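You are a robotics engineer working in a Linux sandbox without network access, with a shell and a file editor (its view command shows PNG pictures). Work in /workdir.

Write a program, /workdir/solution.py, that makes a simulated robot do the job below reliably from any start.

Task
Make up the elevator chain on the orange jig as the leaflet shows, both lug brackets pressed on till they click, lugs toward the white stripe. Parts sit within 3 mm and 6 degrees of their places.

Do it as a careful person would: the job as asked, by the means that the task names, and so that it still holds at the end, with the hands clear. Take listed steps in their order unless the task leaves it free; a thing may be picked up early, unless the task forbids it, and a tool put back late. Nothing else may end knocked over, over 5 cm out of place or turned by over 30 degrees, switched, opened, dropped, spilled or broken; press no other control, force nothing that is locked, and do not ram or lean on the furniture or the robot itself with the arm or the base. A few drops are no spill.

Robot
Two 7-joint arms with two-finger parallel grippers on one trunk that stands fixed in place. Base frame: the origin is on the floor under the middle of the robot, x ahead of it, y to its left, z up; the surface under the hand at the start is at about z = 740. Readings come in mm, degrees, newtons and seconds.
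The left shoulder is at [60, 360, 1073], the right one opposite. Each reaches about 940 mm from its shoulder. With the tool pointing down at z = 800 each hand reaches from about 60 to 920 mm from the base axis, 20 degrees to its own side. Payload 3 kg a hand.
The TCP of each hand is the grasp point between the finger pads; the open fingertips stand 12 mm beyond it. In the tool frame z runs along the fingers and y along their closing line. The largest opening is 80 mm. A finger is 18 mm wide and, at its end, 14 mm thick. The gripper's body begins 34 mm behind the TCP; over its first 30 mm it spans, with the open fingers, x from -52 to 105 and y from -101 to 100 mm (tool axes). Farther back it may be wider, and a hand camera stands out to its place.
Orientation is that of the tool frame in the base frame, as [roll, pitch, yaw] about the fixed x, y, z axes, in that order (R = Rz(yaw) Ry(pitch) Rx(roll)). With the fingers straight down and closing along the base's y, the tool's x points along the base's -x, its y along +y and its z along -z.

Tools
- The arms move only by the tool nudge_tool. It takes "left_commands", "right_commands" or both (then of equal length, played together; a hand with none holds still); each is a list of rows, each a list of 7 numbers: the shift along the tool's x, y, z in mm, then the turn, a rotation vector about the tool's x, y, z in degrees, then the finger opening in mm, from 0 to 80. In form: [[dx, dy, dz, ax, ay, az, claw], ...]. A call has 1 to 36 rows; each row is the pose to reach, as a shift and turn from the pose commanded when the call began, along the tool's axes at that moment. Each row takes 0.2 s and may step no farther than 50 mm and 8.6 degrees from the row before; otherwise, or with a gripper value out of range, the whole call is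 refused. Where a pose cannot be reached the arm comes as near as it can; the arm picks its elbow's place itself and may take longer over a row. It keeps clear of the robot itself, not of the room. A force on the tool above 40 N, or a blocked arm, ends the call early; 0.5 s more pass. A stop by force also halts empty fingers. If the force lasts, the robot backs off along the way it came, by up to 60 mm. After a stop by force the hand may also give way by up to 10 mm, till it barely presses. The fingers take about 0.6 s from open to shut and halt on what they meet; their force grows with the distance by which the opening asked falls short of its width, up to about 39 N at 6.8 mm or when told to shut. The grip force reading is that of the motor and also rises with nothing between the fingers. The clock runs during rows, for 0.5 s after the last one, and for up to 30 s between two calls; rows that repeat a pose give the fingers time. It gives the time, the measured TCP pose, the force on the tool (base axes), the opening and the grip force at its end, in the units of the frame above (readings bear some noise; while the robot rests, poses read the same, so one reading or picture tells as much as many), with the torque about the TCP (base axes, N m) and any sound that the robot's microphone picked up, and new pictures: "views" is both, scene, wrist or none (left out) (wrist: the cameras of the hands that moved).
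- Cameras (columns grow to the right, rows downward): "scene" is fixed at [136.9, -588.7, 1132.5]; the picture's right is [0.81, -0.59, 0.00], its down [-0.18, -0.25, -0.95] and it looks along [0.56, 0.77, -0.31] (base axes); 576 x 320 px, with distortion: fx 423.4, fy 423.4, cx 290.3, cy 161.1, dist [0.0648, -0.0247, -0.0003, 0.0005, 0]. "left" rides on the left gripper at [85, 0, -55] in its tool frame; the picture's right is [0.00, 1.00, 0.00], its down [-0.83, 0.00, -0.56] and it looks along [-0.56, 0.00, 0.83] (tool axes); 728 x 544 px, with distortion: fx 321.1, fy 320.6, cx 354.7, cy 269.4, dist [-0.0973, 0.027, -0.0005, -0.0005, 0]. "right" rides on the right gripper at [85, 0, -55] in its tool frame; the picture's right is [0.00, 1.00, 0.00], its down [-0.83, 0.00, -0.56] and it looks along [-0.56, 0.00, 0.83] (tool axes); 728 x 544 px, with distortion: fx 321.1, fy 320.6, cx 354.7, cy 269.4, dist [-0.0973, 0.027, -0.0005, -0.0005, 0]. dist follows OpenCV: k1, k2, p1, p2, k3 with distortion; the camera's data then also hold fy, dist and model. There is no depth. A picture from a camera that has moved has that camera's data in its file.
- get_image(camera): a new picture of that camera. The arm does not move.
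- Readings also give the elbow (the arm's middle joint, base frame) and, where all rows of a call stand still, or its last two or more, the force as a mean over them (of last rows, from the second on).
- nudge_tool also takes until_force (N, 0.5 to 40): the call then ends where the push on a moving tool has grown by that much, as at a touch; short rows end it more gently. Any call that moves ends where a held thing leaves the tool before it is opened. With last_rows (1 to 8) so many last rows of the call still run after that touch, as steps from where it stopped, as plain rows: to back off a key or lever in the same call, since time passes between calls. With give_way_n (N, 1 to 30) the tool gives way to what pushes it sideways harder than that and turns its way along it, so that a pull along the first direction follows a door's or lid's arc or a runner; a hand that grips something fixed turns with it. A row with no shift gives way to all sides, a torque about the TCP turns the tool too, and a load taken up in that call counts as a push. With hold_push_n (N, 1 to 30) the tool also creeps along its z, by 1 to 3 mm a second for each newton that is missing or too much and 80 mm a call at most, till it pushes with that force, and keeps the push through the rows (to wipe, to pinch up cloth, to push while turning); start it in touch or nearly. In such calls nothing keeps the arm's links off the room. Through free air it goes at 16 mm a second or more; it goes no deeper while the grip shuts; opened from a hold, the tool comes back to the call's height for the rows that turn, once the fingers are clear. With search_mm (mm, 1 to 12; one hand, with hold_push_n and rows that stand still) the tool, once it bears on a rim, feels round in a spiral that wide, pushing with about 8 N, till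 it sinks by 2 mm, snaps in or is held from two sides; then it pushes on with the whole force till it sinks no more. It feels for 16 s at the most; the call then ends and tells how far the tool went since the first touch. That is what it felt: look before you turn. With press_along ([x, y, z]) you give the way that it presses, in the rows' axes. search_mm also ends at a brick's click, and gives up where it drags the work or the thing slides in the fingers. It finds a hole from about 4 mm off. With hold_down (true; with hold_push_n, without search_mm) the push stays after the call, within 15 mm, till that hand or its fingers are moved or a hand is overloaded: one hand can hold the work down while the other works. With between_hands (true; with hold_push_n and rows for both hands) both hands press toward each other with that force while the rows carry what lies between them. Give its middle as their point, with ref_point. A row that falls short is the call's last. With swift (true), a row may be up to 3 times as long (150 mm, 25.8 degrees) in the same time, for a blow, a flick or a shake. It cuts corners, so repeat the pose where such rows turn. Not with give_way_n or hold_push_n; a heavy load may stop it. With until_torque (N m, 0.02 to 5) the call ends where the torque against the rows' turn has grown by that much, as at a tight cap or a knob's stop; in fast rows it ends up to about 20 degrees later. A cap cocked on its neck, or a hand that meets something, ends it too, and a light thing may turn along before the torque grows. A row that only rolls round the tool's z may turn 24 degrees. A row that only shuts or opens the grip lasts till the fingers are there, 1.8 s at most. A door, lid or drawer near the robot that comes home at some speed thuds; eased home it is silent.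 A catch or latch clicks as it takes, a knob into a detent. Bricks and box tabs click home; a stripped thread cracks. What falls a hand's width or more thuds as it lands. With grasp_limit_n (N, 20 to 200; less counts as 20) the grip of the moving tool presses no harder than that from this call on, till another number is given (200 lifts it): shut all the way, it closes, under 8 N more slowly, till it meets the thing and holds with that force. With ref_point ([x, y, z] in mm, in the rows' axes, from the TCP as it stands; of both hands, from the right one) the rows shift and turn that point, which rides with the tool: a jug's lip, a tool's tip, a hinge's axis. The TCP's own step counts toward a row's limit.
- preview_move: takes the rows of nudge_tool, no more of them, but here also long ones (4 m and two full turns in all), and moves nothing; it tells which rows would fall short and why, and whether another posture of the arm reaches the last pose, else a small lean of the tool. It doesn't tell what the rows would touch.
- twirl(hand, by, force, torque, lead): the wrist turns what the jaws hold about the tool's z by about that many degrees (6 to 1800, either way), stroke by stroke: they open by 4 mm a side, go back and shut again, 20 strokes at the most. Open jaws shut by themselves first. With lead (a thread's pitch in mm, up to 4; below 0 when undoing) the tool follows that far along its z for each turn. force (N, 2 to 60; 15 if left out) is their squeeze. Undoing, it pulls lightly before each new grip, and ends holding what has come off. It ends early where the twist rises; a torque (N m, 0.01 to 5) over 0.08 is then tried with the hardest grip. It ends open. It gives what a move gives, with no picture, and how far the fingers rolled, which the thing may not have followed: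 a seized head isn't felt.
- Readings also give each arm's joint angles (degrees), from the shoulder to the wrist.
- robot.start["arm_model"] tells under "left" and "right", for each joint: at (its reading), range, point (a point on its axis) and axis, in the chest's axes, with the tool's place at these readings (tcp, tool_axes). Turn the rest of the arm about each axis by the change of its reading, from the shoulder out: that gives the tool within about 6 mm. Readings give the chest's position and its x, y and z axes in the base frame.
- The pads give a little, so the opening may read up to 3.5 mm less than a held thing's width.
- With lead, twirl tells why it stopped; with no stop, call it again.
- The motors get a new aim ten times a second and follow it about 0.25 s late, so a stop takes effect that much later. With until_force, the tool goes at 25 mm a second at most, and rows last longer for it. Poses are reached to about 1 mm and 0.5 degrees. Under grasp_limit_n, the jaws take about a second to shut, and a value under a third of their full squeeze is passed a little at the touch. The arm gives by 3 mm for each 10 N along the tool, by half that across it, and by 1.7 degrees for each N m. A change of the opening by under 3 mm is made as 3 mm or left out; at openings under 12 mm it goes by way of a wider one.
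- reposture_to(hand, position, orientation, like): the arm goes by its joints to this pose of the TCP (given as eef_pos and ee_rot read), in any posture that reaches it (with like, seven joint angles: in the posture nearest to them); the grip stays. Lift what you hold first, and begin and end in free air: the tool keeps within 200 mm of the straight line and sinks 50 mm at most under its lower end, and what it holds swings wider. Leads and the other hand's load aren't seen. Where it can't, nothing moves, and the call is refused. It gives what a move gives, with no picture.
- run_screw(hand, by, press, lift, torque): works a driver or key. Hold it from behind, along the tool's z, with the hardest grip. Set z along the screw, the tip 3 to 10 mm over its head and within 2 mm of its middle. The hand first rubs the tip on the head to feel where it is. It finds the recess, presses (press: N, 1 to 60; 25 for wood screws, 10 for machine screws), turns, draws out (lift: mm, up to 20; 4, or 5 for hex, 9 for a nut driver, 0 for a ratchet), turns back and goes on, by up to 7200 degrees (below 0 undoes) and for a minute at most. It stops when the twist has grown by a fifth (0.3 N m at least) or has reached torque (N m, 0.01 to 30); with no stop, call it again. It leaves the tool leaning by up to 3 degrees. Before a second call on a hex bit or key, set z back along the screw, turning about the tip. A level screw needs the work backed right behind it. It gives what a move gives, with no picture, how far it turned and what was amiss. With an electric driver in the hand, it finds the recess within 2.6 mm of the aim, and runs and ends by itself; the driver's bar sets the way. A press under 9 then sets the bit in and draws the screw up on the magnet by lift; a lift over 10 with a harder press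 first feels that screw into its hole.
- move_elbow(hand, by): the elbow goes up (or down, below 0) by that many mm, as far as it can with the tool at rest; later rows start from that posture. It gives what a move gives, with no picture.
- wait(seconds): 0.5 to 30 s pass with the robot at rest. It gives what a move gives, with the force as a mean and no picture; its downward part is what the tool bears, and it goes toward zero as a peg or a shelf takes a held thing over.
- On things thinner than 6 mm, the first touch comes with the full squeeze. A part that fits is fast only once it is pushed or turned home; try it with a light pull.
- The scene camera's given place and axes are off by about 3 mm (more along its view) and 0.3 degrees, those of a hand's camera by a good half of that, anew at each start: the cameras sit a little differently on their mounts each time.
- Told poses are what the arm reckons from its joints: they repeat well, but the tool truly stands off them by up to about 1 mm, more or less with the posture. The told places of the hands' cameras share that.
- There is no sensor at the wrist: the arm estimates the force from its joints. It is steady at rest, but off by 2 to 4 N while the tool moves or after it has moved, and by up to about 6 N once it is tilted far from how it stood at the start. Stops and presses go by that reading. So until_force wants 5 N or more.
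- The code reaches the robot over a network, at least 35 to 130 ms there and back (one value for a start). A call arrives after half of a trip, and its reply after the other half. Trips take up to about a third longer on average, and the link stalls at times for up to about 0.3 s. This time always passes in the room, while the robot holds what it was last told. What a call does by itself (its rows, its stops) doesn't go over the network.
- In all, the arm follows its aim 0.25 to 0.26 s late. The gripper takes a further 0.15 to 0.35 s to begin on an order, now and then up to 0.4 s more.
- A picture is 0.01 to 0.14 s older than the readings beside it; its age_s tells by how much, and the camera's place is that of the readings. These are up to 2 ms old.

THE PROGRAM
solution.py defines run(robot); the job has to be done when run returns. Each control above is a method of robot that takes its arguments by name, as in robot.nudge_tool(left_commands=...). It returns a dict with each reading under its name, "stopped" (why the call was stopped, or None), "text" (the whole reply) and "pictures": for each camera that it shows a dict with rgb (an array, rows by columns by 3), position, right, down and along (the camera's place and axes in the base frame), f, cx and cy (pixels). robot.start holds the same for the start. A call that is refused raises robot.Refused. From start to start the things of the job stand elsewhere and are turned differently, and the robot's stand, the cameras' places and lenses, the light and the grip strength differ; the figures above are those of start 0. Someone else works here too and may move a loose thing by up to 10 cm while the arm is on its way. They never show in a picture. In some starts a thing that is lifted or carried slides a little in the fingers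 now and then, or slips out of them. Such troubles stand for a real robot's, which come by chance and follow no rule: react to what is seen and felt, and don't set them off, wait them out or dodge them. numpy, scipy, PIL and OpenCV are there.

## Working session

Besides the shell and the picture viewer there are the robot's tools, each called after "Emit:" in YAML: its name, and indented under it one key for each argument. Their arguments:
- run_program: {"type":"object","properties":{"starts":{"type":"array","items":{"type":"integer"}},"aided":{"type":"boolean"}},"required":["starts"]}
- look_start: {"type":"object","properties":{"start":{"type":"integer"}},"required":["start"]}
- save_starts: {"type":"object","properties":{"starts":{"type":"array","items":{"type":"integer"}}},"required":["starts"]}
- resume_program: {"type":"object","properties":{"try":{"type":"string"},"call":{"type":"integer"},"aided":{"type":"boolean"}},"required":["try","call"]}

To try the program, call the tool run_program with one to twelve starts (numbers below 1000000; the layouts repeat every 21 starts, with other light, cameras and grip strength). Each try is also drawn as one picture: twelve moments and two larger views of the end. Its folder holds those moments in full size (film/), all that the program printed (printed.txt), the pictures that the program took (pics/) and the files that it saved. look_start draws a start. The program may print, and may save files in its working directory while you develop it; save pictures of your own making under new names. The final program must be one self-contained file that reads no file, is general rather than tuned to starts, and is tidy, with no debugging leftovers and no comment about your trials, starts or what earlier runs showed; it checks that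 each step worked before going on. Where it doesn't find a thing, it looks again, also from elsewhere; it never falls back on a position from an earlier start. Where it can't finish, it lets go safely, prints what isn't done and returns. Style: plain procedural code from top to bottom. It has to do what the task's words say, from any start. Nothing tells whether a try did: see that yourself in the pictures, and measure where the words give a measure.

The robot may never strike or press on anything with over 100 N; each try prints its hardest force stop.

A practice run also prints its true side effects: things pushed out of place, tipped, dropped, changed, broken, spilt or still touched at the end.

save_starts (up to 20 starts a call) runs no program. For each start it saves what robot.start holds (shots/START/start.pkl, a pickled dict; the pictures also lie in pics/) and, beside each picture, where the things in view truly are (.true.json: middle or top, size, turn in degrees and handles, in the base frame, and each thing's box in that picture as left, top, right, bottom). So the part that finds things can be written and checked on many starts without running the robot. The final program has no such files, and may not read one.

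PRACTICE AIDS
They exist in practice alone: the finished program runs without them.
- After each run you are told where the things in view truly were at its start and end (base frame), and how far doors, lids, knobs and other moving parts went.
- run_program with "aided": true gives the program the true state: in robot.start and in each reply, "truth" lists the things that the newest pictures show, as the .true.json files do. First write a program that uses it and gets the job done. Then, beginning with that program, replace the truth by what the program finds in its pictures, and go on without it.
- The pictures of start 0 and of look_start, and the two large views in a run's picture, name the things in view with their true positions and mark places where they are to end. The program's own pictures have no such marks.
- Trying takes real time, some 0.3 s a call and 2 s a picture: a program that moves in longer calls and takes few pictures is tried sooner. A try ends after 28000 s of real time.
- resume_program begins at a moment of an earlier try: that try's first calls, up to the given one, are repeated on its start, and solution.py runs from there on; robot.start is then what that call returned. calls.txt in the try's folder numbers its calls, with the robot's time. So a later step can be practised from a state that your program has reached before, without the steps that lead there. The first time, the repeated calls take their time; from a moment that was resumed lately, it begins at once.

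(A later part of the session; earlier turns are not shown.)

```bash
cd /workdir && cat src/c0_calib.py src/c1_find.py
```

```text
# ---------------------------------------------------------------- the jig and the camera mounts

def ground_grid(z):
    return np.stack(np.meshgrid(np.arange(*AREA[0], CELL), np.arange(*AREA[1], CELL), [z], indexing="ij"), -1)[:, :, 0]


def mosaic(views, grid):
    """The logarithms of the colours that the views show at the points of a grid."""
    total, seen = np.zeros(grid.shape), np.full(grid.shape, 1e-9)
    for view in views:
        pixels, inside = project(view, grid)
        inside &= unhidden(view, grid.reshape(-1, 3), ()).reshape(inside.shape)
        weight = (inside * unit(view["eye"] - grid)[..., 2] ** 8)[..., None]
        total += weight * np.log(sample(view["lens"]["rgb"], pixels) + 8.0)
        seen += weight
    return total / seen


def largest_patch(mask):
    labels = ndimage.label(mask)[0]
    return mask & (labels == np.bincount(labels[mask], minlength=1).argmax())


def spot_jig(views):
    """The jig's rough pose from the reddest patch in the pictures, its y toward the white stripe."""
    grid = ground_grid(BOARD_Z + JIG_TOP)
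    colours = mosaic(views, grid)
    redness = ndimage.median_filter(colours[..., 0] - colours[..., 1], 3)
    patch = largest_patch(ndimage.binary_opening(redness > np.mean(np.percentile(redness, [90, 99])), iterations=2))
    centre, size, yaw = cv2.minAreaRect(grid[patch][:, :2].astype(np.float32))
    if abs(max(size) - 2 * JIG_HALF) > 30 or min(size) > 2 * JIG_SIDE + 15:
        return None
    poses = [frame([*centre, BOARD_Z], (yaw + 90 * (size[0] < size[1]) + flip) * Z) for flip in (0, 180)]
    stripe = between([-150, JIG_SIDE, 0], [150, JIG_SIDE, 0])
    cells = [np.round((carry(pose, stripe)[:, :2] - grid[0, 0, :2]) / CELL).astype(int).T for pose in poses]
    return poses[np.argmax([np.mean(colours[..., 2][tuple(cell)]) for cell in cells])] @ frame(2.5 * Y)


def calibrate(views, jig):
    """Fit the jig's pose and both camera mounts to pictures of the jig. Gives the pose and the fit's quality."""
    hands = list(SIDE)
    stiffness = 1 / np.square(np.r_[10, 10, 0.1, 0.02, 0.02, 2, [3, 3, 3, 0.3, 0.3, 0.3] * 2, [0.2, 0.2, 0.2, 0.03, 0.03, 0.03] * len(views)])
    total = np.zeros(len(stiffness))
    for reach, slide in ((4, 16), (3, 6), (3, 0), (2, 0), (2, 0)):
        found = []
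        for number, view in enumerate(views):
            points, tangents = outline(aim_view(view), "jig", jig)
            if len(points) > 150:
                offsets, weights, gradient = match_edges(view, points, tangents, reach, slide)
                columns = np.zeros((len(points), len(total)))
                columns[:, :6] = motion_columns(gradient, points, jig)
                for first in (6 + 6 * hands.index(view["hand"]), 18 + 6 * number):
                    columns[:, first:first + 6] = -motion_columns(gradient, points, view["camera"])
                found.append((columns, offsets, weights))
        columns, offsets, weights = (np.concatenate(part) for part in zip(*found))
        step = robust_solve(columns, offsets, weights, 0.35 * reach, stiffness, total)
        total[:18] += step[:18]
        jig = jig @ frame(step[:3], step[3:6])
        for hand, change in zip(hands, step[6:18].reshape(2, 6)):
            state["mount"][hand] = state["mount"][hand] @ frame(change[:3], change[3:])
    for view in views:
        aim_view(view)
    return jig, np.mean(weights * np.exp(-(offsets - columns @ step) ** 2 / 1.2))


# ---------------------------------------------------------------- finding the loose parts

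LEVELS = np.arange(TABLE_Z + 3, TABLE_Z + 85, 4.0)
SURE = 0.56
REVERSIBLE = ("roller", "sidebar")


def edge_volume(views):
    """For each level, each of eight directions and each ground cell, how clear an edge the views show there."""
    grid = ground_grid(BOARD_Z)
    volume, seen = np.zeros((len(LEVELS), 8, *grid.shape[:2]), np.float32), np.full(grid.shape[:2], 0.03, np.float32)
    for view in views:
        steep = unit(view["eye"] - grid)[..., 2] * project(view, grid)[1]
        for window in ndimage.find_objects((steep > 0.7).astype(int)):
            patch = grid[window]
            free = unhidden(view, patch.reshape(-1, 3), ()).reshape(patch.shape[:2]) & (steep[window] > 0)
            weight = (ndimage.binary_erosion(free, iterations=3) * steep[window] ** 6).astype(np.float32)
            seen[window] += weight
            image = cv2.GaussianBlur(view["image"], (0, 0), 0.8)
            for level, z in enumerate(LEVELS):
                pixels = project(view, patch + (z - BOARD_Z) * Z)[0]
                flat = sample(image, pixels)
                share = weight * sample(view["open"], pixels) if "open" in view else weight
                dx, dy = (cv2.Sobel(flat, cv2.CV_32F, k, 1 - k) / 8 for k in (0, 1))
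                even, odd = (dy * dy - dx * dx) @ np.ones(3, np.float32), (-2 * dx * dy) @ np.ones(3, np.float32)
                strength = np.hypot(even, odd) + 0.3 ** 2
                for way in range(8):
                    turn = np.float32(way * np.pi / 4)
                    clear = np.maximum(even * np.cos(turn) + odd * np.sin(turn), 0) / strength
                    volume[level, way][window] += share * clear * clear * clear
    volume /= seen
    return volume


def resting_poses(kind, places, yaw):
    """Poses of a part that lies on the board, leans on its edge, lies beside it or is racked."""
    local = carry(inverse(state["jig"]), places)[:, :2]
    beyond = (local - np.clip(local, BOARD[0:4:2], BOARD[1:4:2])) @ state["jig"][:3, :2].T
    gap, outward, spin = np.linalg.norm(beyond, axis=1), unit(beyond), frame(turn=yaw * Z)
    extent = ROLLER_R if kind == "roller" else PLATE_R + HALF * abs(outward @ spin[:3, 0])
    tilt = np.zeros(len(places))
    for _ in range(4):
        tilt = np.arctan2(BOARD_Z - TABLE_Z, gap + extent * np.cos(tilt)) * (gap > 0) * (gap < extent)
    poses = np.tile(spin, (len(places), 1, 1))
    leaning = tilt > 0
    poses[leaning, :3, :3] = Rotation.from_rotvec((np.cross(Z, outward) * tilt[:, None])[leaning]).as_matrix() @ spin[:3, :3]
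    poses[:, :2, 3] = places[:, :2]
    poses[:, 2, 3] = np.where(gap > 0, TABLE_Z + extent * np.sin(tilt), BOARD_Z)
    return np.concatenate([poses, shifted(poses[gap == 0], RACK_TOP * Z)]).astype(np.float32)


def scan(kind, volume, places):
    """The poses of a part whose upper rims fit the edge volume best, at each place, and their scores."""
    shape = SHAPES[kind]
    rows = shape["edges"][shape["edges"][:, 5] > 0.9]
    rows = rows[~hidden(shape, rows[:, :3] + 1.5 * (rows[:, 3:6] + rows[:, 6:9]), 1e4 * Z)]
    telling = np.cumsum(np.where(abs(rows[:, 6]) > 0.01, 1.0, 0.2))
    rows = rows[np.searchsorted(telling, np.linspace(0.1, telling[-1] - 0.1, 48))]
    points = np.c_[rows[:, :3] + rows[:, 9:10] * rows[:, 6:9], np.ones(len(rows))].astype(np.float32)
    directions = np.degrees(np.arctan2(rows[:, 7], rows[:, 6])) + 90
    to_cells = np.array([[0, 0, 0.25, 0.5 - LEVELS[0] / 4], [1 / CELL, 0, 0, 0.5 - AREA[0][0] / CELL],
                         [0, 1 / CELL, 0, 0.5 - AREA[1][0] / CELL]], np.float32)
    best = scores = None
    for yaw in np.arange(0, {"roller": 1, "lug bracket": 360}.get(kind, 180), 7.5):
        poses = resting_poses(kind, places, yaw)
        cells = ((to_cells @ poses).transpose(1, 0, 2).reshape(-1, 4) @ points.T).astype(np.int32).reshape(3, len(poses), -1)
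        ways = np.round((directions + yaw) / 22.5).astype(np.int32) % 8
        score = volume.take(((cells[0] * 8 + ways) * volume.shape[2] + cells[1]) * volume.shape[3] + cells[2]).mean(1)
        if best is None:
            best, scores = poses, score
        best[score > scores], scores = poses[score > scores], np.maximum(score, scores)
    return best.astype(float), scores


def spine(kind, pose):
    return carry(pose, np.linspace(-HALF * X, HALF * X, 5) * (kind != "roller") + 2 * Z)


def crowding(kind, poses, part):
    """Which of the poses would take up the room of a part."""
    near = np.linalg.norm(poses[:, :2, 3] - part["pose"][:2, 3], axis=1) < 100
    gaps = spine(kind, poses[near])[:, :, None, :2] - spine(part["kind"], part["pose"])[:, :2]
    near[near] = np.linalg.norm(gaps, axis=3).min((1, 2)) < 23
    return near


def neighbours(pose, parts):
    return [part for part in parts if 0 < np.linalg.norm(part["pose"][:3, 3] - pose[:3, 3]) < 130]


def face_up(kind, pose):
    """The same pose with the upper face counted as the top, for a part that is alike on both faces."""
    if kind in REVERSIBLE and pose[2, 2] < 0:
        return pose @ frame(2 * SHAPES[kind]["middle"], 180 * X)
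    return pose


def levelled(kind, pose, views, others):
    """The pose of a part fitted anew as lying level, if it lies on the table, the board or a rack."""
    for level in (TABLE_Z, BOARD_Z, BOARD_Z + RACK_TOP):
        if tilt_of(pose) < 4.5 and abs(pose[2, 3] - level) < 1.6:
            return fit(kind, frame([*pose[:2, 3], level], yaw_of(pose) * Z), views, (2, 2, 1e-3, 1e-3, 1e-3, 2), others, reaches=(3, 2))[0]
    return pose


def near_board(aside, before, behind):
    """Which ground cells lie on the board or within some margins of it."""
    local = carry(inverse(state["jig"]), ground_grid(BOARD_Z))[..., :2]
    return ((local > np.subtract(BOARD[0:4:2], (aside, before))) & (local < np.add(BOARD[1:4:2], (aside, behind)))).all(-1)


def try_pose(kind, guess, views, others):
    """A candidate for a part, fitted to the views that look down on it."""
    near = [view for view in views if unit(view["eye"] - guess[:3, 3])[2] > 0.65]
    pose, quality, count = fit(kind, guess, near, (4, 4, 4, 10, 10, 6), neighbours(guess, others), slide=4)
    return {"kind": kind, "pose": face_up(kind, pose), "quality": quality * min(count / 150, 1)}


def best_of(found, wanted):
    found = sorted(found, key=lambda part: -part["quality"])
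    return [part for kind, number in wanted.items() for part in [p for p in found if p["kind"] == kind][:number]]


def find_upright(views, wanted):
    """Look for the wanted numbers of parts that lie the right way up beside the jig."""
    volume = edge_volume(views)
    grid = ground_grid(BOARD_Z)
    local = carry(inverse(state["jig"]), grid)[..., :2]
    busy = ndimage.uniform_filter(volume[3:7].max((0, 1)), 21) > 0.08
    busy &= near_board(130, 65, 65) & (abs(local) > [JIG_HALF, JIG_SIDE]).any(-1) & (np.indices(busy.shape).sum(0) % 2 == 0)
    scans = {kind: scan(kind, volume, grid[busy]) for kind in wanted}
    found = []
    for _ in range(45):
        poses, scores = max(scans.values(), key=lambda pair: pair[1].max())
        site, top = poses[scores.argmax(), :3, 3], scores.max()
        trials = []
        for kind, (poses, scores) in scans.items():
            here = np.linalg.norm(poses[:, :2, 3] - site[:2], axis=1) < 9
            if scores[here].max() > 0.6 * top:
                for flip in (0, 180) if kind == "lug bracket" else (0,):
                    trials.append(try_pose(kind, poses[(scores * here).argmax()] @ frame(turn=flip * Z), views, state["placed"]))
                scores[here] = 0
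        best = max(trials, key=lambda trial: trial["quality"], default=None)
        if best and best["quality"] > 0.48:
            found.append(dict(best, pose=levelled(best["kind"], best["pose"], views, state["placed"])))
            for kind, (poses, scores) in scans.items():
                scores[crowding(kind, poses, best)] = 0
        sure = [part["kind"] for part in found if part["quality"] > SURE]
        if all(sure.count(kind) >= number for kind, number in wanted.items()):
            break
    return best_of(found, wanted)


def scan_tumbled(kind, volume, sites):
    """For each way in which a part may have fallen, its best pose among the sites (level, x and y cells); the best first."""
    shape, results = SHAPES[kind], []
    strides = np.array(volume.strides) // volume.itemsize
    bases = (sites @ strides[[0, 2, 3]]).astype(np.int32)
    for pitch in (0,) if kind == "roller" else (0, -18, 18, -38, 38):
        for roll in (0, -22, 22, -45, 45, -66, 66, -87, 87) + (() if kind in REVERSIBLE else (-106, 106, -132, 132, -155, 155, 180)):
            attitude = frame(turn=pitch * Y) @ frame(turn=roll * X) @ frame(-shape["middle"])
            attitude[2, 3] -= carry(attitude, shape["skin"])[:, 2].min()
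            points, _, tangents = edges_seen(shape, carry(inverse(attitude), 1e4 * Z))
            telling = np.cumsum(np.hypot(*(tangents @ attitude[:3, :3].T)[:, :2].T) * np.where(abs(tangents[:, 0]) > 0.9999, 0.4, 1.0))
            chosen = np.searchsorted(telling, np.linspace(0.1, telling[-1] - 0.1, 56))
            for yaw in np.arange(0, 360 if kind == "lug bracket" else 180, 7.5):
                pose = frame(turn=yaw * Z) @ attitude
                spots, along = carry(pose, points[chosen]), tangents[chosen] @ pose[:3, :3].T
                ways = np.round(np.degrees(np.arctan2(along[:, 1], along[:, 0])) / 22.5) % 8
                offsets = np.round(np.c_[np.maximum(spots[:, 2] - 1, 0) / 4, ways, spots[:, :2] / CELL]) @ strides
                scores = volume.take(offsets.astype(np.int32)[:, None] + bases, mode="clip").mean(0)
                level, x, y = sites[scores.argmax()]
                results.append((scores.max(), shifted(pose, [AREA[0][0] + CELL * x, AREA[1][0] + CELL * y, LEVELS[level] - 1])))
    return [pose for _, pose in sorted(results, key=lambda result: -result[0])]


def find_tumbled(views, kind, known):
    """Look for a part in any attitude, also on the jig, where the work place has changed since the first look."""
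    change = mosaic(views, ground_grid(BOARD_Z + 8)) - state["first look"]
    changed = ndimage.binary_opening(abs(change - np.median(change, (0, 1))).max(2) > 0.16)
    changed = ndimage.binary_dilation(changed, iterations=4) & near_board(150, 55, 60)
    views = [blind_to(view, [{"kind": "jig", "pose": state["jig"]}, *known]) for view in views]
    volume = edge_volume(views)
    volume *= changed
    rounded = ndimage.uniform_filter(volume[2:14, [1, 2, 3, 5, 6, 7]].max(1).mean(0), 45)
    busy = changed & (rounded > 0.12 * rounded.max()) & (np.indices(changed.shape).sum(0) % 2 == 0)
    heights = terrain(known)
    low, high = ndimage.minimum_filter(heights[::2, ::2], 45), ndimage.maximum_filter(heights[::2, ::2], 25)
    sites = np.array([(level, *cell) for level in (0, 3, 5, 7, 9, 11, 13, 15)
                      for cell in np.argwhere(busy & (low < LEVELS[level] + 4) & (high > LEVELS[level] - 6))])
    state["nsites"], state["dbg"] = len(sites), (changed, volume[5].max(0), busy)  #D
    marks, tried, trials = SHAPES[kind]["middle"] + [[30, 0, 0], [-30, 0, 0], [0, 0, 25], [0, 0, 0]], np.zeros((0, 4, 3)), []
    heights, points = widen(heights, 3), SHAPES[kind]["skin"][::10]
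    for guess in scan_tumbled(kind, volume, sites) if len(sites) else ():
        gaps = np.linalg.norm(tried - carry(guess, marks), axis=2)
        if headroom(heights, guess, points) < 6 and (gaps.max(1) > 8).all() and (gaps[:, 2:].max(1) < 16).sum() < 6:
            tried = np.vstack([tried, [carry(guess, marks)]])
            trials.append(try_pose(kind, guess, views, known))
            if len(trials) > 90 or trials[-1]["quality"] > 0.66:
                break
    state["trials"] = list(trials)  #D
    trials = [try_pose(kind, trial["pose"], views, known) for trial in best_of(trials, {kind: 6})]
    return best_of([trial for trial in trials if trial["quality"] > 0.45 and headroom(heights, trial["pose"], points) < 3], {kind: 1})


def find_parts(views, wanted):
    """Look through the views for the wanted numbers of loose parts."""
    upright = find_upright(views, wanted)
    found = [part for part in upright if part["quality"] > SURE]
    for kind, number in wanted.items():
        for _ in range(number - sum(part["kind"] == kind for part in found)):
            doubtful = [part for part in upright if part["kind"] == kind and not any(crowding(kind, part["pose"][None], other)[0] for other in found)]
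            best = best_of(doubtful + find_tumbled(views, kind, state["placed"] + found), {kind: 1})
            if not best:
                break
            found += best
    return found
```

```bash
cd /workdir && cat src/c2_plan.py
```

```text
# ---------------------------------------------------------------- planning grasps
# A way to hold a part: where (x, y), the width there, the turns of the hand, the heights of the
# fingertips over the part's underside, a cost, and the most that the hand may lean.

ANY_TURN = range(0, 360, 10)
HOLDS = {
    "pin link": [(0, 0, 73.0, (90, 270), (12, 17), 0, 60)] + [(x, 0, 9.5, ANY_TURN, (7, 16), 3, 75) for x in (-HALF, HALF)],
    "bush link": [(0, 0, 29.0, (0, 180), (0.6,), 0, 10)] + [(x, 0, 15.0, ANY_TURN, (5.5, 10), 2, 75) for x in (-HALF, HALF)],
    "roller": [(0, 0, 39.7, ANY_TURN, (1.5, 5), 0, 75)],
    "sidebar": [(0, 0, 29.0, (0, 180), (0.6,), 0, 10)],
    "lug bracket": [(0, LUG_Y, 4.0, (0, 180), (6,), 0, 30), (0, LUG_Y, 44.0, (90, 270), (10,), 3, 40)],
}
LIKE_TURNS = {"pin link": (0, 180), "bush link": (0, 180), "roller": range(0, 360, 15), "sidebar": (0, 180), "lug bracket": (0,)}
BODY = np.vstack([skin(block(HAND_BOXES), 12.0)[0], skin(block([(-50, 50, -50, 50, -215, -100)]), 40.0)[0]])


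def cells_of(points):
    return tuple(np.clip(points[..., k] - AREA[k][0] + 0.5, 0, AREA[k][1] - AREA[k][0] - 1).astype(int) for k in (0, 1))


def stamp(heights, points):
    np.maximum.at(heights, cells_of(points), points[:, 2])


def map_ground(views):
    """A height map of what stays put: table, board, jig with its cleats, and the leaflet."""
    grid = ground_grid(TABLE_Z)
    across = carry(inverse(state["jig"]), grid.reshape(-1, 3)).reshape(grid.shape)[..., 1]
    light = mosaic(views, grid).mean(2)
    behind = (across > BOARD[3] + 25) & (light > 0)
    table, paper = np.percentile(light[behind], [30, 95])
    leaflet = largest_patch(ndimage.binary_opening(behind & (light > (table + paper) / 2), iterations=3)) | (across > BOARD[3] + 190)
    rise = 2.0 * CELL * np.cumsum(np.maximum.accumulate(ndimage.binary_dilation(leaflet, iterations=2), 0), 0)
    heights = cv2.resize((TABLE_Z + rise).astype(np.float32), None, fx=CELL, fy=CELL)
    cleats = (-JIG_HALF - 10, JIG_HALF + 10, -JIG_SIDE - 10, JIG_SIDE + 10, 0, 10)
    stamp(heights, carry(state["jig"], np.vstack([skin(block([BOARD, cleats]), 0.9)[0], SHAPES["jig"]["skin"]])))
    state["ground"] = heights


def map_racks():
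    for part in state["loose"]:
        if abs(part["pose"][2, 3] - BOARD_Z - RACK_TOP) < 3:
            rack = carry(part["pose"], skin(block([(-15, 15, -19, 19, -1, 0)]), 0.7)[0])
            stamp(state["ground"], rack * [1, 1, 0] + (BOARD_Z + RACK_TOP) * Z)


def all_parts(without=None):
    return [part for part in state["loose"] + state["placed"] if part is not without]


def terrain(parts):
    """The height map with parts lying on it."""
    heights = state["ground"].copy()
    for part in parts:
        stamp(heights, carry(part["pose"], SHAPES[part["kind"]]["skin"]))
    return heights


def widen(heights, margin):
    return cv2.dilate(heights, cv2.getStructuringElement(cv2.MORPH_ELLIPSE, (2 * margin + 1,) * 2))


def headroom(heights, poses, points):
    """For each pose, the least height of the points over the height map."""
    points = carry(poses, points)
    return (points[..., 2] - heights[cells_of(points)]).min(-1)


@cache
def finger_points(opening):
    return skin(block(finger_boxes(opening)), 3.0)[0]


def stretch(hand, tools):
    """How far the wrist is from the shoulder; the arm is straight at FULL_STRETCH."""
    flange = tools[..., :3, 3] - 207 * tools[..., :3, 2] - [60, 360 * SIDE[hand], 1073]
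    along = (flange * tools[..., :3, 2]).sum(-1)
    return np.hypot(np.sqrt((flange ** 2).sum(-1) - along ** 2) - 88, along)


def swing_and_twist(hand, tools):
    """Tool poses as a lean from the vertical, a yaw, and how far that is from the middle of the wrist's range."""
    lean = unit(np.cross(-Z, tools[..., :3, 2])) * np.degrees(np.arccos(np.clip(-tools[..., 2, 2:3], -1, 1)))
    yaw = yaw_of(Rotation.from_rotvec(-lean, degrees=True).as_matrix() @ tools[..., :3, :3]) - 180
    middle = np.degrees(np.arctan2(tools[..., 1, 3] - 360 * SIDE[hand], tools[..., 0, 3] - 60)) - 45 * SIDE[hand]
    return lean, middle + wrap(yaw - middle), wrap(yaw - middle)


def posture_cost(hand, tools):
    lean, _, twist = swing_and_twist(hand, tools)
    lean, spare = np.linalg.norm(lean, axis=-1), FULL_STRETCH - stretch(hand, tools)
    cost = (np.maximum(45 - spare, 0) / 22) ** 2 + (np.maximum(14 - spare, 0) / 5) ** 2 + (lean / 30) ** 2
    return np.where((spare > 3) & (lean < 60) & (abs(twist) < 148), cost + (np.maximum(abs(twist) - 110, 0) / 30) ** 2, np.inf)


def room_cost(maps, tools, points):
    """Nothing for a hand with room to spare, more where it is tight, and endless where it would touch."""
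    cost = np.full(len(tools), np.inf)
    clear = headroom(maps[2], tools, BODY) > 2.5
    clear[clear] = headroom(maps[0], tools[clear], points) > 0.1
    cost[clear] = 1.5 * (headroom(maps[1], tools[clear], points) < 0.1)
    return cost


def margin_maps(without=None, extra=()):
    heights = terrain([*all_parts(without), *extra])
    return [widen(heights, margin) for margin in (1, 3, 6)]


@cache
def grips_of(hold):
    """Tool poses in the part's frame for one way to hold it, with their leans and costs."""
    x, y, _, turns, floors, price, most = hold
    rows = []
    for floor in floors:
        for lean in range(-most, most + 1, 5):
            height = floor + 9 * (np.cos(np.radians(lean)) + abs(np.sin(np.radians(lean))))
            for depth in (3, 7) if abs(lean) > 25 else (3,):
                grip = tool_pose([0, 0, height - (depth - 3) * np.cos(np.radians(lean))], 0, lean) @ frame(-depth * Z)
                cost = price + 0.2 * (floor - floors[0]) + 2 * (lean / min(most, 45)) ** 2 + 0.4 * (depth - 3)
                rows += [(frame([x, y, 0], turn * Z) @ grip, lean, cost) for turn in turns]
    return [np.array(column) for column in zip(*rows)]


def find_grasps(part, extra=()):
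    """The ways in which a hand can take a part from where it lies, the cheapest first."""
    with_part, without_part = margin_maps(None, extra), margin_maps(part, extra)
    grasps = []
    for hold in HOLDS[part["kind"]]:
        width, (grips, leans, prices) = hold[2], grips_of(hold)
        openings = np.minimum([width + 20, width + 11], 80)
        for hand in SIDE:
            costs = prices + posture_cost(hand, part["pose"] @ grips)
            ways = np.flatnonzero(np.isfinite(costs))
            tools = part["pose"] @ grips[ways]
            rooms = np.array([room_cost(with_part, tools, finger_points(opening)) + 0.3 * k for k, opening in enumerate(openings)])
            costs = costs[ways] + rooms.min(0) + room_cost(without_part, tools, finger_points(width))
            for missed in state["missed"]:
                costs += 3 * (np.linalg.norm(tools[:, :3, 3] - missed[:3, 3], axis=1) < 10) * (abs(tools[:, :3, 1] @ missed[:3, 1]) > 0.93)
            grasps += [{"hand": hand, "grip": grips[k], "lean": leans[k], "width": width, "opening": opening, "cost": cost}
                       for k, opening, cost in zip(ways, openings[rooms.argmin(0)], costs) if cost < np.inf]
    return sorted(grasps, key=lambda grasp: grasp["cost"])


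def release_opening(grasp):
    return min(grasp["width"] + 10, 80)


def best_plan(kind, grasps, goals, maps, most):
    """The cheapest of the grasps with which the part can be set down at one of the goals, with its pose there.
    Where the hand would lean more than the most, the part is set down askew and falls level."""
    best = {"cost": np.inf}
    for grasp in grasps:
        if grasp["cost"] > best["cost"]:
            break
        excess = grasp["lean"] - np.clip(grasp["lean"], -most, most)
        askew = grasp["grip"] @ frame(turn=excess * Y) @ inverse(grasp["grip"])
        askew[2, 3] -= carry(askew, SHAPES[kind]["skin"][::9])[:, 2].min()
        if excess and most < 40:
            continue
        tools = goals @ askew @ grasp["grip"]
        costs = grasp["cost"] + 0.3 * askew[2, 3] + posture_cost(grasp["hand"], tools)
        ways = np.flatnonzero(costs < best["cost"])
        if len(ways):
            costs = costs[ways] + room_cost(maps, tools[ways], finger_points(release_opening(grasp)))
            if costs.min() < best["cost"]:
                goal = goals[ways[costs.argmin()]]
                best = dict(grasp, cost=costs.min(), goal=goal, release=goal @ askew)
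    return best


def like_poses(kind, pose):
    return np.array([pose @ frame(turn=turn * Z) for turn in LIKE_TURNS[kind]])


def free_spots(part):
    """Level poses on free pieces of the board, those handiest for both arms first."""
    spots = [carry(state["jig"], [x, y, 0]) for x in range(-300, 301, 10) for y in range(-180, -60, 10)]
    spots.sort(key=lambda spot: np.hypot(spot[0] - 620, spot[1]))
    around = SHAPES[part["kind"]]["skin"][::20] * [1, 1, 0]
    heights, board = terrain(all_parts(part)), cv2.erode(state["ground"], np.ones((25, 25)))
    poses = []
    for margin in (32, 22, 12):
        wide = widen(heights, margin)
        for spot in spots:
            for turn in (0,) if part["kind"] == "roller" else (0, 90):
                pose = frame(spot, (yaw_of(state["jig"]) + turn) * Z)
                cells = cells_of(carry(pose, around))
                fresh = all(np.linalg.norm(pose[:3] @ [40, 0, 0, 1] - other[:3] @ [40, 0, 0, 1]) > 50 for other in poses)
                if wide[cells].max() < BOARD_Z + 1 and board[cells].min() > BOARD_Z - 1 and fresh:
                    poses.append(pose)
        if len(poses) > 3:
            break
    return poses[:5]


def plan_to_board(part, seat, extra=()):
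    """A plan that lays the part on a free piece of the board from which it can go on to its seat."""
    kind, lying = part["kind"], part["pose"]
    grasps, maps, later_maps = find_grasps(part), margin_maps(part), margin_maps(part, extra)
    best = {"cost": np.inf}
    for spot in free_spots(part):
        for pose in (spot, spot @ frame(turn=180 * Z)) if kind == "lug bracket" else (spot,):
            first = best_plan(kind, grasps, like_poses(kind, pose), maps, 45)
            if first["cost"] < best["cost"]:
                part["pose"] = first["goal"]
                onward = best_plan(kind, find_grasps(part, extra), like_poses(kind, seat), later_maps, 35)
                part["pose"] = lying
                best = min(best, dict(first, cost=first["cost"] + onward["cost"], seated=False), key=lambda plan: plan["cost"])
    return best


def plan_for(part, seat):
    """How to bring a part to its seat, straight or by way of the board."""
    plan = dict(best_plan(part["kind"], find_grasps(part), like_poses(part["kind"], seat), margin_maps(part), 35), seated=True)
    if plan["cost"] > 5:
        detour = plan_to_board(part, seat)
        if detour["cost"] + 3 < plan["cost"]:
            return detour
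    return plan


def shut_in(part, chain):
    """Whether the growing chain would keep the hands from a part."""
    if carry(inverse(state["jig"]), part["pose"][:3, 3])[1] < 0:
        return False
    now, later = (min([grasp["cost"] for grasp in find_grasps(part, extra)], default=np.inf) for extra in ((), chain))
    return later > now + 2
```

```bash
cd /workdir && cat src/d_move.py dev/rec.py
```

```text
# ---------------------------------------------------------------- moving the arms

def note(reply):
    state["reply"] = reply
    state["clicks"] += reply["text"].count("click")
    odd_text(reply)  #D
    return reply


def measured(hand):
    pose = frame(state["reply"][hand + "_eef_pos"])
    pose[:3, :3] = Rotation.from_euler("xyz", state["reply"][hand + "_ee_rot"], degrees=True).as_matrix()
    return pose


def way(hand, start, end, step):
    """Poses along the straight line from one tool pose to another."""
    (lean0, yaw0, _), (lean1, yaw1, _) = swing_and_twist(hand, start), swing_and_twist(hand, end)
    shift = end[:3, 3] - start[:3, 3]
    count = int(max(np.linalg.norm(shift) / step, (np.linalg.norm(lean1 - lean0) + abs(yaw1 - yaw0)) / 8)) + 1
    return [frame(start[:3, 3] + k * shift, lean0 + k * (lean1 - lean0)) @ tool_pose([0, 0, 0], yaw0 + k * (yaw1 - yaw0))
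            for k in np.arange(1, count + 1) / count]


def follow(robot, hand, poses, claw=None, **options):
    """Play poses as rows. Tells whether the hand went all the way."""
    if claw is not None:
        state["claw"][hand] = float(claw)
    for first in range(0, len(poses), 36):
        batch = poses[first:first + 36]
        steps = inverse(state["aim"][hand]) @ np.array(batch)
        rows = [[*step[:3, 3].tolist(), *turn_of(step).tolist(), state["claw"][hand]] for step in steps]
        reply = note(robot.nudge_tool(**{hand + "_commands": rows}, **options))
        miss = inverse(batch[-1]) @ measured(hand)
        if reply["stopped"] or "out of reach" in reply["text"]:
            log("stop", hand, str(reply["stopped"]).replace("the force on the tool changed by as much as was asked; the commanded pose now lies on the row's line, as far along as the tool got", "touch"), "out of reach" in reply["text"], miss[:3, 3], reply[hand + "_ft_force"])  #D
            state["aim"][hand] = measured(hand)
            return False
        # The joints stick a little, so only half of what is missed counts as a lasting error.
        state["aim"][hand] = batch[-1] @ frame(miss[:3, 3] / 2, turn_of(miss) / 2)
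    return True


def move(robot, hand, pose, claw=None, step=35.0, **options):
    return follow(robot, hand, way(hand, state["aim"][hand], pose, step), claw, **options)


def settle(robot, hand, pose):
    """Bring the hand to a nearby pose, once more if it missed."""
    for _ in range(2):
        move(robot, hand, pose, step=12.0)
        miss = inverse(pose) @ measured(hand)
        if np.linalg.norm(miss[:3, 3]) < 0.5 and np.linalg.norm(turn_of(miss)) < 0.4:
            break


def grip_to(robot, hand, opening):
    follow(robot, hand, [state["aim"][hand]], opening)


def hand_points(hand):
    """Points on the hand and on what it holds, in the tool frame."""
    points = [BODY, finger_points(round(state["reply"][hand + "_opening"]))]
    if state["held"]:
        part, inside = state["held"]
        points.append(carry(inside, SHAPES[part["kind"]]["skin"][::12]))
    return np.vstack(points)


def drawn_in(hand, pose, spare, radius=900.0):
    """The pose moved toward the shoulder till it is within a radius and the arm has some reach to spare."""
    outward = (pose[:3, 3] - [60, 360 * SIDE[hand], 0]) * [1, 1, 0]
    pose = shifted(pose, -unit(outward) * max(np.linalg.norm(outward) - radius, 0))
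    for _ in range(40):
        if stretch(hand, pose) > FULL_STRETCH - spare:
            pose = shifted(pose, -3 * unit(outward))
    return pose


def travel(robot, hand, target, claw=None, gap=10.0):
    """Go over the top of everything to a pose, or to the lowest free place above it."""
    stops = [state["aim"][hand], target]
    if np.linalg.norm(turn_of(inverse(stops[0]) @ target)) > 15:
        stops[1:1] = [drawn_in(hand, stop, 25, 760) for stop in stops]
    heights, points = widen(terrain(state["held"] and state["held"][0]), 7), hand_points(hand)
    if claw is not None:
        points = np.vstack([points, finger_points(round(claw))])
    path = np.array([stops[0]] + [pose for a, b in zip(stops, stops[1:]) for pose in way(hand, a, b, 8.0)])
    floors = path[:, 2, 3] + gap - headroom(heights, path, points)
    level = floors.max()
    if np.linalg.norm((target - stops[0])[:2, 3]) > 70:
        level = max(level, (path[:, 2, 3] - carry(path, points)[..., 2].min(1)).max() + BOARD_Z + PIN_TOP + 6)
    high = [shifted(stop, max(level - stop[2, 3], 0) * Z) for stop in stops]
    end = shifted(target, max(floors[-1] - target[2, 3], 0) * Z)
    rise = way(hand, stops[0], high[0], 15.0)
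    onward = [pose for a, b in zip(high, high[1:]) for pose in way(hand, a, b, 30.0)] + way(hand, high[-1], end, 20.0) + [end]
    if claw is not None and claw != state["claw"][hand]:
        return follow(robot, hand, rise) and follow(robot, hand, onward, claw)
    return follow(robot, hand, rise + onward)


def park(robot, hand):
    rest = tool_pose([480, 430 * SIDE[hand], 1000])
    if np.linalg.norm(state["aim"][hand][:3, 3] - rest[:3, 3]) > 20:
        travel(robot, hand, rest, 80, gap=25)


def take_turn(robot, hand):
    """Put the other hand out of this one's way."""
    park(robot, "left" if hand == "right" else "right")


def look(robot, hand, pose, claw=None):
    """Take a picture from a pose, or from the nearest one that is free and in reach."""
    if not travel(robot, hand, drawn_in(hand, pose, 8), claw):
        note(robot.wait(seconds=0.5))
    picture = robot.get_image(camera=hand)["pictures"][hand]
    return make_view(picture, hand, measured(hand), state["reply"][hand + "_opening"])


def begin(robot):
    ground = np.full([int(b - a) for a, b in AREA], BOARD_Z + 60, np.float32)
    state.update(aim={}, claw={}, mount={}, held=None, loose=[], placed=[], ground=ground, clicks=0, missed=[], reply=robot.start)
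    for hand in SIDE:
        picture = robot.start["pictures"][hand]
        camera = frame(picture["position"])
        camera[:3, :3] = Rotation.from_matrix(np.transpose([picture["right"], picture["down"], picture["along"]])).as_matrix()
        state["aim"][hand], state["claw"][hand] = measured(hand), 80.0
        state["mount"][hand] = inverse(measured(hand)) @ camera



# ---- dev recorder
import pickle, time
np.set_printoptions(suppress=True, precision=2, linewidth=250, legacy='1.25')
_n=[0,0]; _t0=time.time(); _log=open('log.txt','w')
def show(T): return f"{T[:3,3]} y{yaw_of(T):.1f} t{tilt_of(T):.1f}"
def log(*a):
    print(f"{state['reply'].get('clock',0):.0f}", *[round(float(x),2) if isinstance(x,(float,np.floating)) else x for x in a], file=_log, flush=True)
_KIND={'chain roller':'roller','inner sidebar':'sidebar'}
def truth_of(kind,pose):
    T=[t for t in (state.get('truth') or []) if _KIND.get(t['name'],t['name'])==kind]
    if not T: return ''
    c=carry(pose,SHAPES[kind]['middle']); t=min(T,key=lambda t:np.linalg.norm(c-t['centre'])); return f"TRUTH {t['centre']} y{t['yaw']} t{t['tilt']} d{c-t['centre']}"
_look=look
class _Spy:
    def __init__(s,r): s.r=r
    def __getattr__(s,k): return getattr(s.r,k)
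    def get_image(s,**k):
        a=s.r.get_image(**k); state['truth']=a.get('truth'); return a
def odd_text(r):
    L=[l for l in r['text'].split('\n') if l.strip() and not l.startswith(('left_','right_','clock','chest')) and 'as much as was asked' not in l]
    if L: log('TEXT',' // '.join(L)[:400])
def look(robot, hand, *a):
    v=_look(_Spy(robot),hand,*a)
    pickle.dump(dict(lens={k:x for k,x in v['lens'].items() if k!='rgb'},png=cv2.imencode('.png',v['lens']['rgb'],[cv2.IMWRITE_PNG_COMPRESSION,1])[1].tobytes(),hand=hand,tool=v['tool'],opening=state['reply'][hand+'_opening'],mount=state['mount'][hand].copy(),truth=state['truth'],clock=state['reply']['clock'],
      loose=state['loose'],placed=state['placed'],held=state['held'],jig=state.get('jig')),open(f'v{_n[0]:03d}.pkl','wb'))
    log('view',_n[0]); _n[0]+=1
    return v
def checkpoint():
    pickle.dump({k:x for k,x in state.items() if k not in('reply','cands','ground','truth')},open(f'c{_n[1]:02d}.pkl','wb'))
    if not _n[1]: np.savez_compressed('ground.npz',g=state['ground'])
    log('CHECKPOINT',_n[1],'real',round(time.time()-_t0)); _n[1]+=1
```

```bash
cd /workdir && cat src/e_job.py
```

```text
# ---------------------------------------------------------------- looking round
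# The leaflet's steps: each kind of part, its places along the jig in half pitches,
# the height of its underside there, and the height of what it has to get over.

STEPS = {"pin link": ((-2, 2), 12.0, 16.0), "bush link": ((-4, 0, 4), 16.0, 51.0), "roller": ((-5, -3, -1, 1, 3, 5), 20.0, 51.0),
         "sidebar": ((-4, 0, 4), 39.0, 51.0), "lug bracket": ((-2, 2), 43.0, 51.0)}


def sweep(robot, number):
    """Pictures of the whole work place from above; each number gives other viewpoints."""
    views = []
    for hand, ys in (("left", (480, 360, 240, 120, 0)), ("right", (-40, -160, -280, -400))):
        take_turn(robot, hand)
        for k, y in enumerate(ys):
            x = 720 + (-55, 55, 0)[(k + number) % (2 if number < 2 else 3)]
            views.append(look(robot, hand, tool_pose([x, y + 40 * (number % 3 == 1), 940], -90 * SIDE[hand], -15), 80))
    return views


def find_jig(robot):
    """Find the jig and set up the cameras on it. Gives the pictures of the work place."""
    views = []
    for number in range(3):
        views += sweep(robot, number)
        jig = spot_jig(views)
        if jig is None:
            continue
        near = []
        for hand in ("right", "left"):
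            take_turn(robot, hand)
            side = SIDE[hand]
            for yaw, lean, shift in ((-90, 0, 0), (-45, -15, 35), (0, 20, 0), (90, 0, 0)):
                near.append(look(robot, hand, tool_pose(jig[:3, 3] + [-shift, side * (150 + shift), 90], side * yaw, lean), 80))
        state["jig"], quality = calibrate(views + near, jig)
        log("jig", show(state["jig"]), quality)  #D
        if quality > 0.6:
            return views
    raise Stuck("the jig was not found")


def survey(robot, views=()):
    """Find all the parts that are not yet on the jig, looking from elsewhere while any is missing."""
    wanted = {kind: len(open_seats(kind)) for kind in STEPS}
    views = list(views)
    for number in range(3):
        if number or not views:
            views += sweep(robot, number)
        state["loose"] = find_parts(views[-18:], wanted, state["placed"])
        log("survey", [(p["kind"][:3], *p["pose"][:3, 3].round().astype(int).tolist(), round(tilt_of(p["pose"])), round(p["quality"], 2)) for p in state["loose"]])  #D
        if sum(part["quality"] > 0.52 for part in state["loose"]) == sum(wanted.values()):
            break
    return views


def look_twice(robot, hand, pose, claw=None):
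    """Two pictures from either side of a pose, fewer if the hand loses its load on the way."""
    views = []
    for side in (-1, 1):
        if not load_lost(hand):
            views.append(look(robot, hand, pose @ frame(26 * side * Y), claw))
    return views


def measure(part, views):
    """Bring a part's pose up to date. Tells whether it is there."""
    others = [other for other in state["loose"] + state["placed"]
              if other is not part and np.linalg.norm(other["pose"][:3, 3] - part["pose"][:3, 3]) < 130]
    pose, quality, count = fit(part["kind"], part["pose"], views, (3, 3, 3, 6, 6, 6), others, slide=12)
    log("measure", part["kind"], show(pose), "moved", pose[:3, 3] - part["pose"][:3, 3], round(quality, 2), count, truth_of(part["kind"], pose))  #D
    if quality < 0.4 or count < 50:
        return False
    if part["kind"] == "roller":
        pose = pose @ frame(turn=-turn_of(inverse(part["pose"]) @ pose)[2] * Z)
    part["pose"] = levelled(part["kind"], pose, views, others)
    return True


# ---------------------------------------------------------------- handling one part

def load_lost(hand):
    """Whether the fingers have shut on nothing since they took a part."""
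    if state["held"] and state["reply"][hand + "_opening"] < 0.5 * state["width"]:
        log("LOST", state["held"][0]["kind"], measured(hand)[:3, 3], state["reply"][hand + "_opening"])  #D
        return True
    return False


def pick(robot, part, plan):
    """Take a part as planned. Tells whether the hand has it."""
    hand = plan["hand"]
    take_turn(robot, hand)
    planned = part["pose"]
    if not measure(part, look_twice(robot, hand, planned @ plan["grip"] @ frame(-50 * Z), 80)):
        return False
    tool = part["pose"] @ plan["grip"]
    travel(robot, hand, tool, plan["opening"], gap=6)
    settle(robot, hand, shifted(tool, (state["aim"][hand][2, 3] - tool[2, 3]) * Z))
    move(robot, hand, tool, step=5.0, until_force=8)
    log("down", (inverse(tool) @ measured(hand))[:3, 3], "stretch", stretch(hand, tool))  #D
    if np.linalg.norm((measured(hand) - tool)[:3, 3]) < 2.5:
        grip_to(robot, hand, 0)
        state["width"] = state["reply"][hand + "_opening"]
        log("grip", state["width"], state["reply"][hand + "_finger_force"], state["reply"][hand + "_ft_force"])  #D
        if max(plan["width"] - 4.0, 2.0) < state["width"] < plan["width"] + 2.5:
            state["held"] = part, inverse(measured(hand)) @ part["pose"]
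            return True
        grip_to(robot, hand, plan["opening"])
    state["missed"].append(tool)
    return False


def measure_in_hand(hand, views):
    """Bring the held part's pose in the hand up to date. Tells whether the pictures show it."""
    if load_lost(hand):
        return False
    part, inside = state["held"]
    own = [aim_view(dict(view, tool=np.eye(4))) for view in views]
    pose, quality, count = fit(part["kind"], inside, own, (2, 2, 2, 5, 5, 5), slide=10)
    log("in hand", (inverse(inside) @ pose)[:3, 3], turn_of(inverse(inside) @ pose), round(quality, 2), count)  #D
    if quality < 0.35:
        return False
    state["held"] = part, pose
    for view in views:
        view["held"] = [{"kind": part["kind"], "pose": view["tool"] @ pose}]
    return True


def exact_seat(kind, seat, views):
    """The pose in which the part goes into its pocket or onto its pins or bushes, as the pictures show those."""
    jig = {"kind": "jig", "pose": state["jig"]}
    below = {"bush link": "pin link", "roller": "bush link", "sidebar": "bush link", "lug bracket": "pin link"}.get(kind)
    posts = [(part, x) for part in state["placed"] if part["kind"] == below for x in (-HALF, HALF)]
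    posts += [(jig, x * HALF) for x in {"pin link": (-3, -1, 1, 3), "bush link": (-5, 5)}.get(kind, ())]
    seen, fitted = [], {}
    for hole in carry(seat, [[0, 0, 0]] if kind == "roller" else [-HALF * X, HALF * X]):
        part, x = min(posts, key=lambda post: np.linalg.norm((carry(post[0]["pose"], post[1] * X) - hole)[:2]))
        if id(part) not in fitted:
            others = [other for other in state["placed"] if other is not part]
            pose, quality, count = fit(part["kind"], part["pose"], views, (1, 1, 0.2, 0.1, 0.1, 1), others, slide=5, reaches=(3, 3, 2, 2))
            log("bearer", part["kind"], pose[:3, 3] - part["pose"][:3, 3], round(wrap(yaw_of(pose) - yaw_of(part["pose"])), 2), round(quality, 2), count)  #D
            fitted[id(part)] = pose if quality > 0.35 else part["pose"]
        seen.append(carry(fitted[id(part)], x * X))
    along = seen[-1] - seen[0] if len(seen) > 1 else seat[:3, 0]
    return frame([*np.mean(seen, 0)[:2], seat[2, 3]], np.degrees(np.arctan2(along[1], along[0])) * Z)


def lower(robot, hand, tool, force=7):
    """Go straight down to a little below a pose, till something is touched. Gives the height left."""
    move(robot, hand, shifted(tool, -1.5 * Z), step=4.0, until_force=force)
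    return measured(hand)[2, 3] - tool[2, 3]


def push(robot, hand, force, rows, **options):
    """Press straight down for a while."""
    down = (measured(hand)[:3, :3].T @ -Z).tolist()
    still = [[0, 0, 0, 0, 0, 0, state["claw"][hand]]] * rows
    note(robot.nudge_tool(**{hand + "_commands": still}, hold_push_n=force, press_along=down, **options))
    state["aim"][hand] = measured(hand)
    log("push", force, options, measured(hand)[:3, 3], state["reply"][hand + "_ft_force"], state["reply"].get(hand + "_mean force"))  #D


def let_go(robot, hand):
    grip_to(robot, hand, min(state["width"] + 10, 80))
    state["held"] = None


def put_on_jig(robot, part, plan):
    """Bring the held part onto its seat and let go there. Tells whether it got there."""
    hand, kind, seat = plan["hand"], part["kind"], plan["goal"]
    over = state["jig"][2, 3] + STEPS[kind][2] - seat[2, 3]
    near_enough = 5.0 if kind == "lug bracket" else 2.0
    for _ in range(3):
        views = look_twice(robot, hand, shifted(seat, (over + 20) * Z) @ inverse(state["held"][1]))
        if not measure_in_hand(hand, views):
            return False
        goal = exact_seat(kind, seat, views)
        tool = goal @ inverse(state["held"][1])
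        travel(robot, hand, shifted(tool, (over + 2.5) * Z), gap=4)
        settle(robot, hand, shifted(tool, (over + 2.5) * Z))
        left = lower(robot, hand, tool)
        log("lowered", kind, round(left, 2), measured(hand)[:3, 3] - tool[:3, 3], state["reply"][hand + "_ft_force"], "stretch", stretch(hand, tool))  #D
        if left > near_enough and not load_lost(hand):
            push(robot, hand, 8, 5, search_mm=3)
            left = lower(robot, hand, shifted(tool, (measured(hand) - tool)[:3, 3] * [1, 1, 0]))
            log("left", left)  #D
        if load_lost(hand):
            return False
        if left < near_enough:
            if kind == "lug bracket":
                push(robot, hand, 30, 18)
                log("left", measured(hand)[2, 3] - tool[2, 3], "clicks", state["clicks"])  #D
            part["pose"] = goal
            let_go(robot, hand)
            return True
    return False


def put_on_board(robot, part, plan):
    """Lay the held part down on the board. Tells whether it got there."""
    hand = plan["hand"]
    if not measure_in_hand(hand, [look(robot, hand, shifted(plan["release"], 25 * Z) @ inverse(state["held"][1]))]):
        return False
    tool = plan["release"] @ inverse(state["held"][1])
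    travel(robot, hand, tool, gap=6)
    left = lower(robot, hand, tool)
    log("board", left)  #D
    if load_lost(hand):
        return False
    part["pose"] = plan["goal"]
    let_go(robot, hand)
    return left < 4


def give_up_load(robot, hand):
    """Lay whatever the hand still holds on a free piece of the board."""
    if not load_lost(hand):
        part, inside = state["held"]
        tools = np.array([pose @ inverse(inside) for spot in free_spots(part) for pose in like_poses(part["kind"], spot)] or [state["aim"][hand]])
        tool = tools[(np.minimum(posture_cost(hand, tools), 99) + np.minimum(room_cost(margin_maps(part), tools, hand_points(hand)[-50:]), 99)).argmin()]
        travel(robot, hand, tool)
        lower(robot, hand, tool)
    let_go(robot, hand)


def press_home(robot, part):
    """Press on a lug bracket's plate with shut fingers."""
    for x in (0, -11, 11):
        tools = np.array([part["pose"] @ tool_pose([x, -3, PLATE_T + 9 * abs(np.sin(np.radians(lean)))], turn, lean) @ frame(-TIP * Z)
                          for turn in (90, 270) for lean in range(-25, 26, 5)])
        hand = min(SIDE, key=lambda hand: posture_cost(hand, tools).min())
        tool = tools[posture_cost(hand, tools).argmin()]
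        take_turn(robot, hand)
        travel(robot, hand, tool, 0)
        left = lower(robot, hand, tool)
        push(robot, hand, 30, 18)
        log("pressed", x, left, measured(hand)[2, 3] - tool[2, 3], "clicks", state["clicks"])  #D


def is_seated(robot, hand, part):
    """Look at a part that was just put on the jig."""
    seat = part["pose"]
    there = measure(part, [look(robot, hand, state["aim"][hand] @ frame(-40 * Z), 80)])
    off = abs(spine(part["kind"], part["pose"]) - spine(part["kind"], seat)).max()
    log("seated?", there, off)  #D
    if there and off < 2.8 and tilt_of(part["pose"]) < 7:
        part["pose"] = seat
        return True
    return False


def carry_out(robot, part, plan):
    """Move a part as planned. Tells whether all went so that the parts' places are still known."""
    hand = plan["hand"]
    log("PLAN", part["kind"], show(part["pose"]), "->", plan["goal"][:3, 3], *[plan[k] for k in ("hand", "lean", "width", "opening", "cost", "seated")])  #D
    if not pick(robot, part, plan):
        return False
    if not (put_on_jig if plan["seated"] else put_on_board)(robot, part, plan):
        if state["held"]:
            give_up_load(robot, hand)
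        return False
    if plan["seated"]:
        if not is_seated(robot, hand, part):
            return False
        state["loose"] = [other for other in state["loose"] if other is not part]
        state["placed"].append(part)
        if part["kind"] == "lug bracket":
            press_home(robot, part)
    checkpoint()  #D
    return True


# ---------------------------------------------------------------- the job

def open_seats(kind):
    places, height, _ = STEPS[kind]
    seats = [state["jig"] @ frame([place * HALF, 0, height]) for place in places]
    return [seat for seat in seats if all(np.linalg.norm((part["pose"] - seat)[:3, 3]) > 10 for part in state["placed"] if part["kind"] == kind)]


def pairs_of(kind):
    """The loose parts of a kind, each with an open seat, in their order along the jig."""
    parts = [part for part in state["loose"] if part["kind"] == kind]
    return list(zip(sorted(parts, key=lambda part: part["pose"][:3, 3] @ state["jig"][:3, 0]), open_seats(kind)))


def fetch_early(robot):
    """Bring to the front of the board the parts that the chain would put out of reach."""
    chain = []
    for kind in STEPS:
        for part, seat in pairs_of(kind):
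            if shut_in(part, chain):
                plan = plan_to_board(part, seat, chain)
                if plan["cost"] < np.inf and not carry_out(robot, part, plan):
                    return False
            chain.append({"kind": kind, "pose": seat})
    return True


def next_move(kind):
    for part, seat in pairs_of(kind):
        plan = plan_for(part, seat)
        if plan["cost"] < np.inf:
            return part, plan
        log("no plan", kind, show(part["pose"]))  #D
    return None


def assemble(robot):
    map_ground(survey(robot, find_jig(robot)))
    checkpoint()  #D
    for _ in range(3):
        if fetch_early(robot):
            break
        survey(robot)
    for kind in STEPS:
        setbacks = 0
        while open_seats(kind):
            chosen = next_move(kind)
            if chosen and carry_out(robot, *chosen):
                continue
            setbacks += 1
            if setbacks > 2:
                raise Stuck(f"a {kind} could not be " + ("put in its place" if chosen else "found or reached"))
            survey(robot)


def run(robot):
    begin(robot)
    try:
        assemble(robot)
        print("The chain is made up.")
    except (Stuck, robot.Refused) as trouble:
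        print("Not done:", trouble)
    for hand in SIDE:
        park(robot, hand)
```

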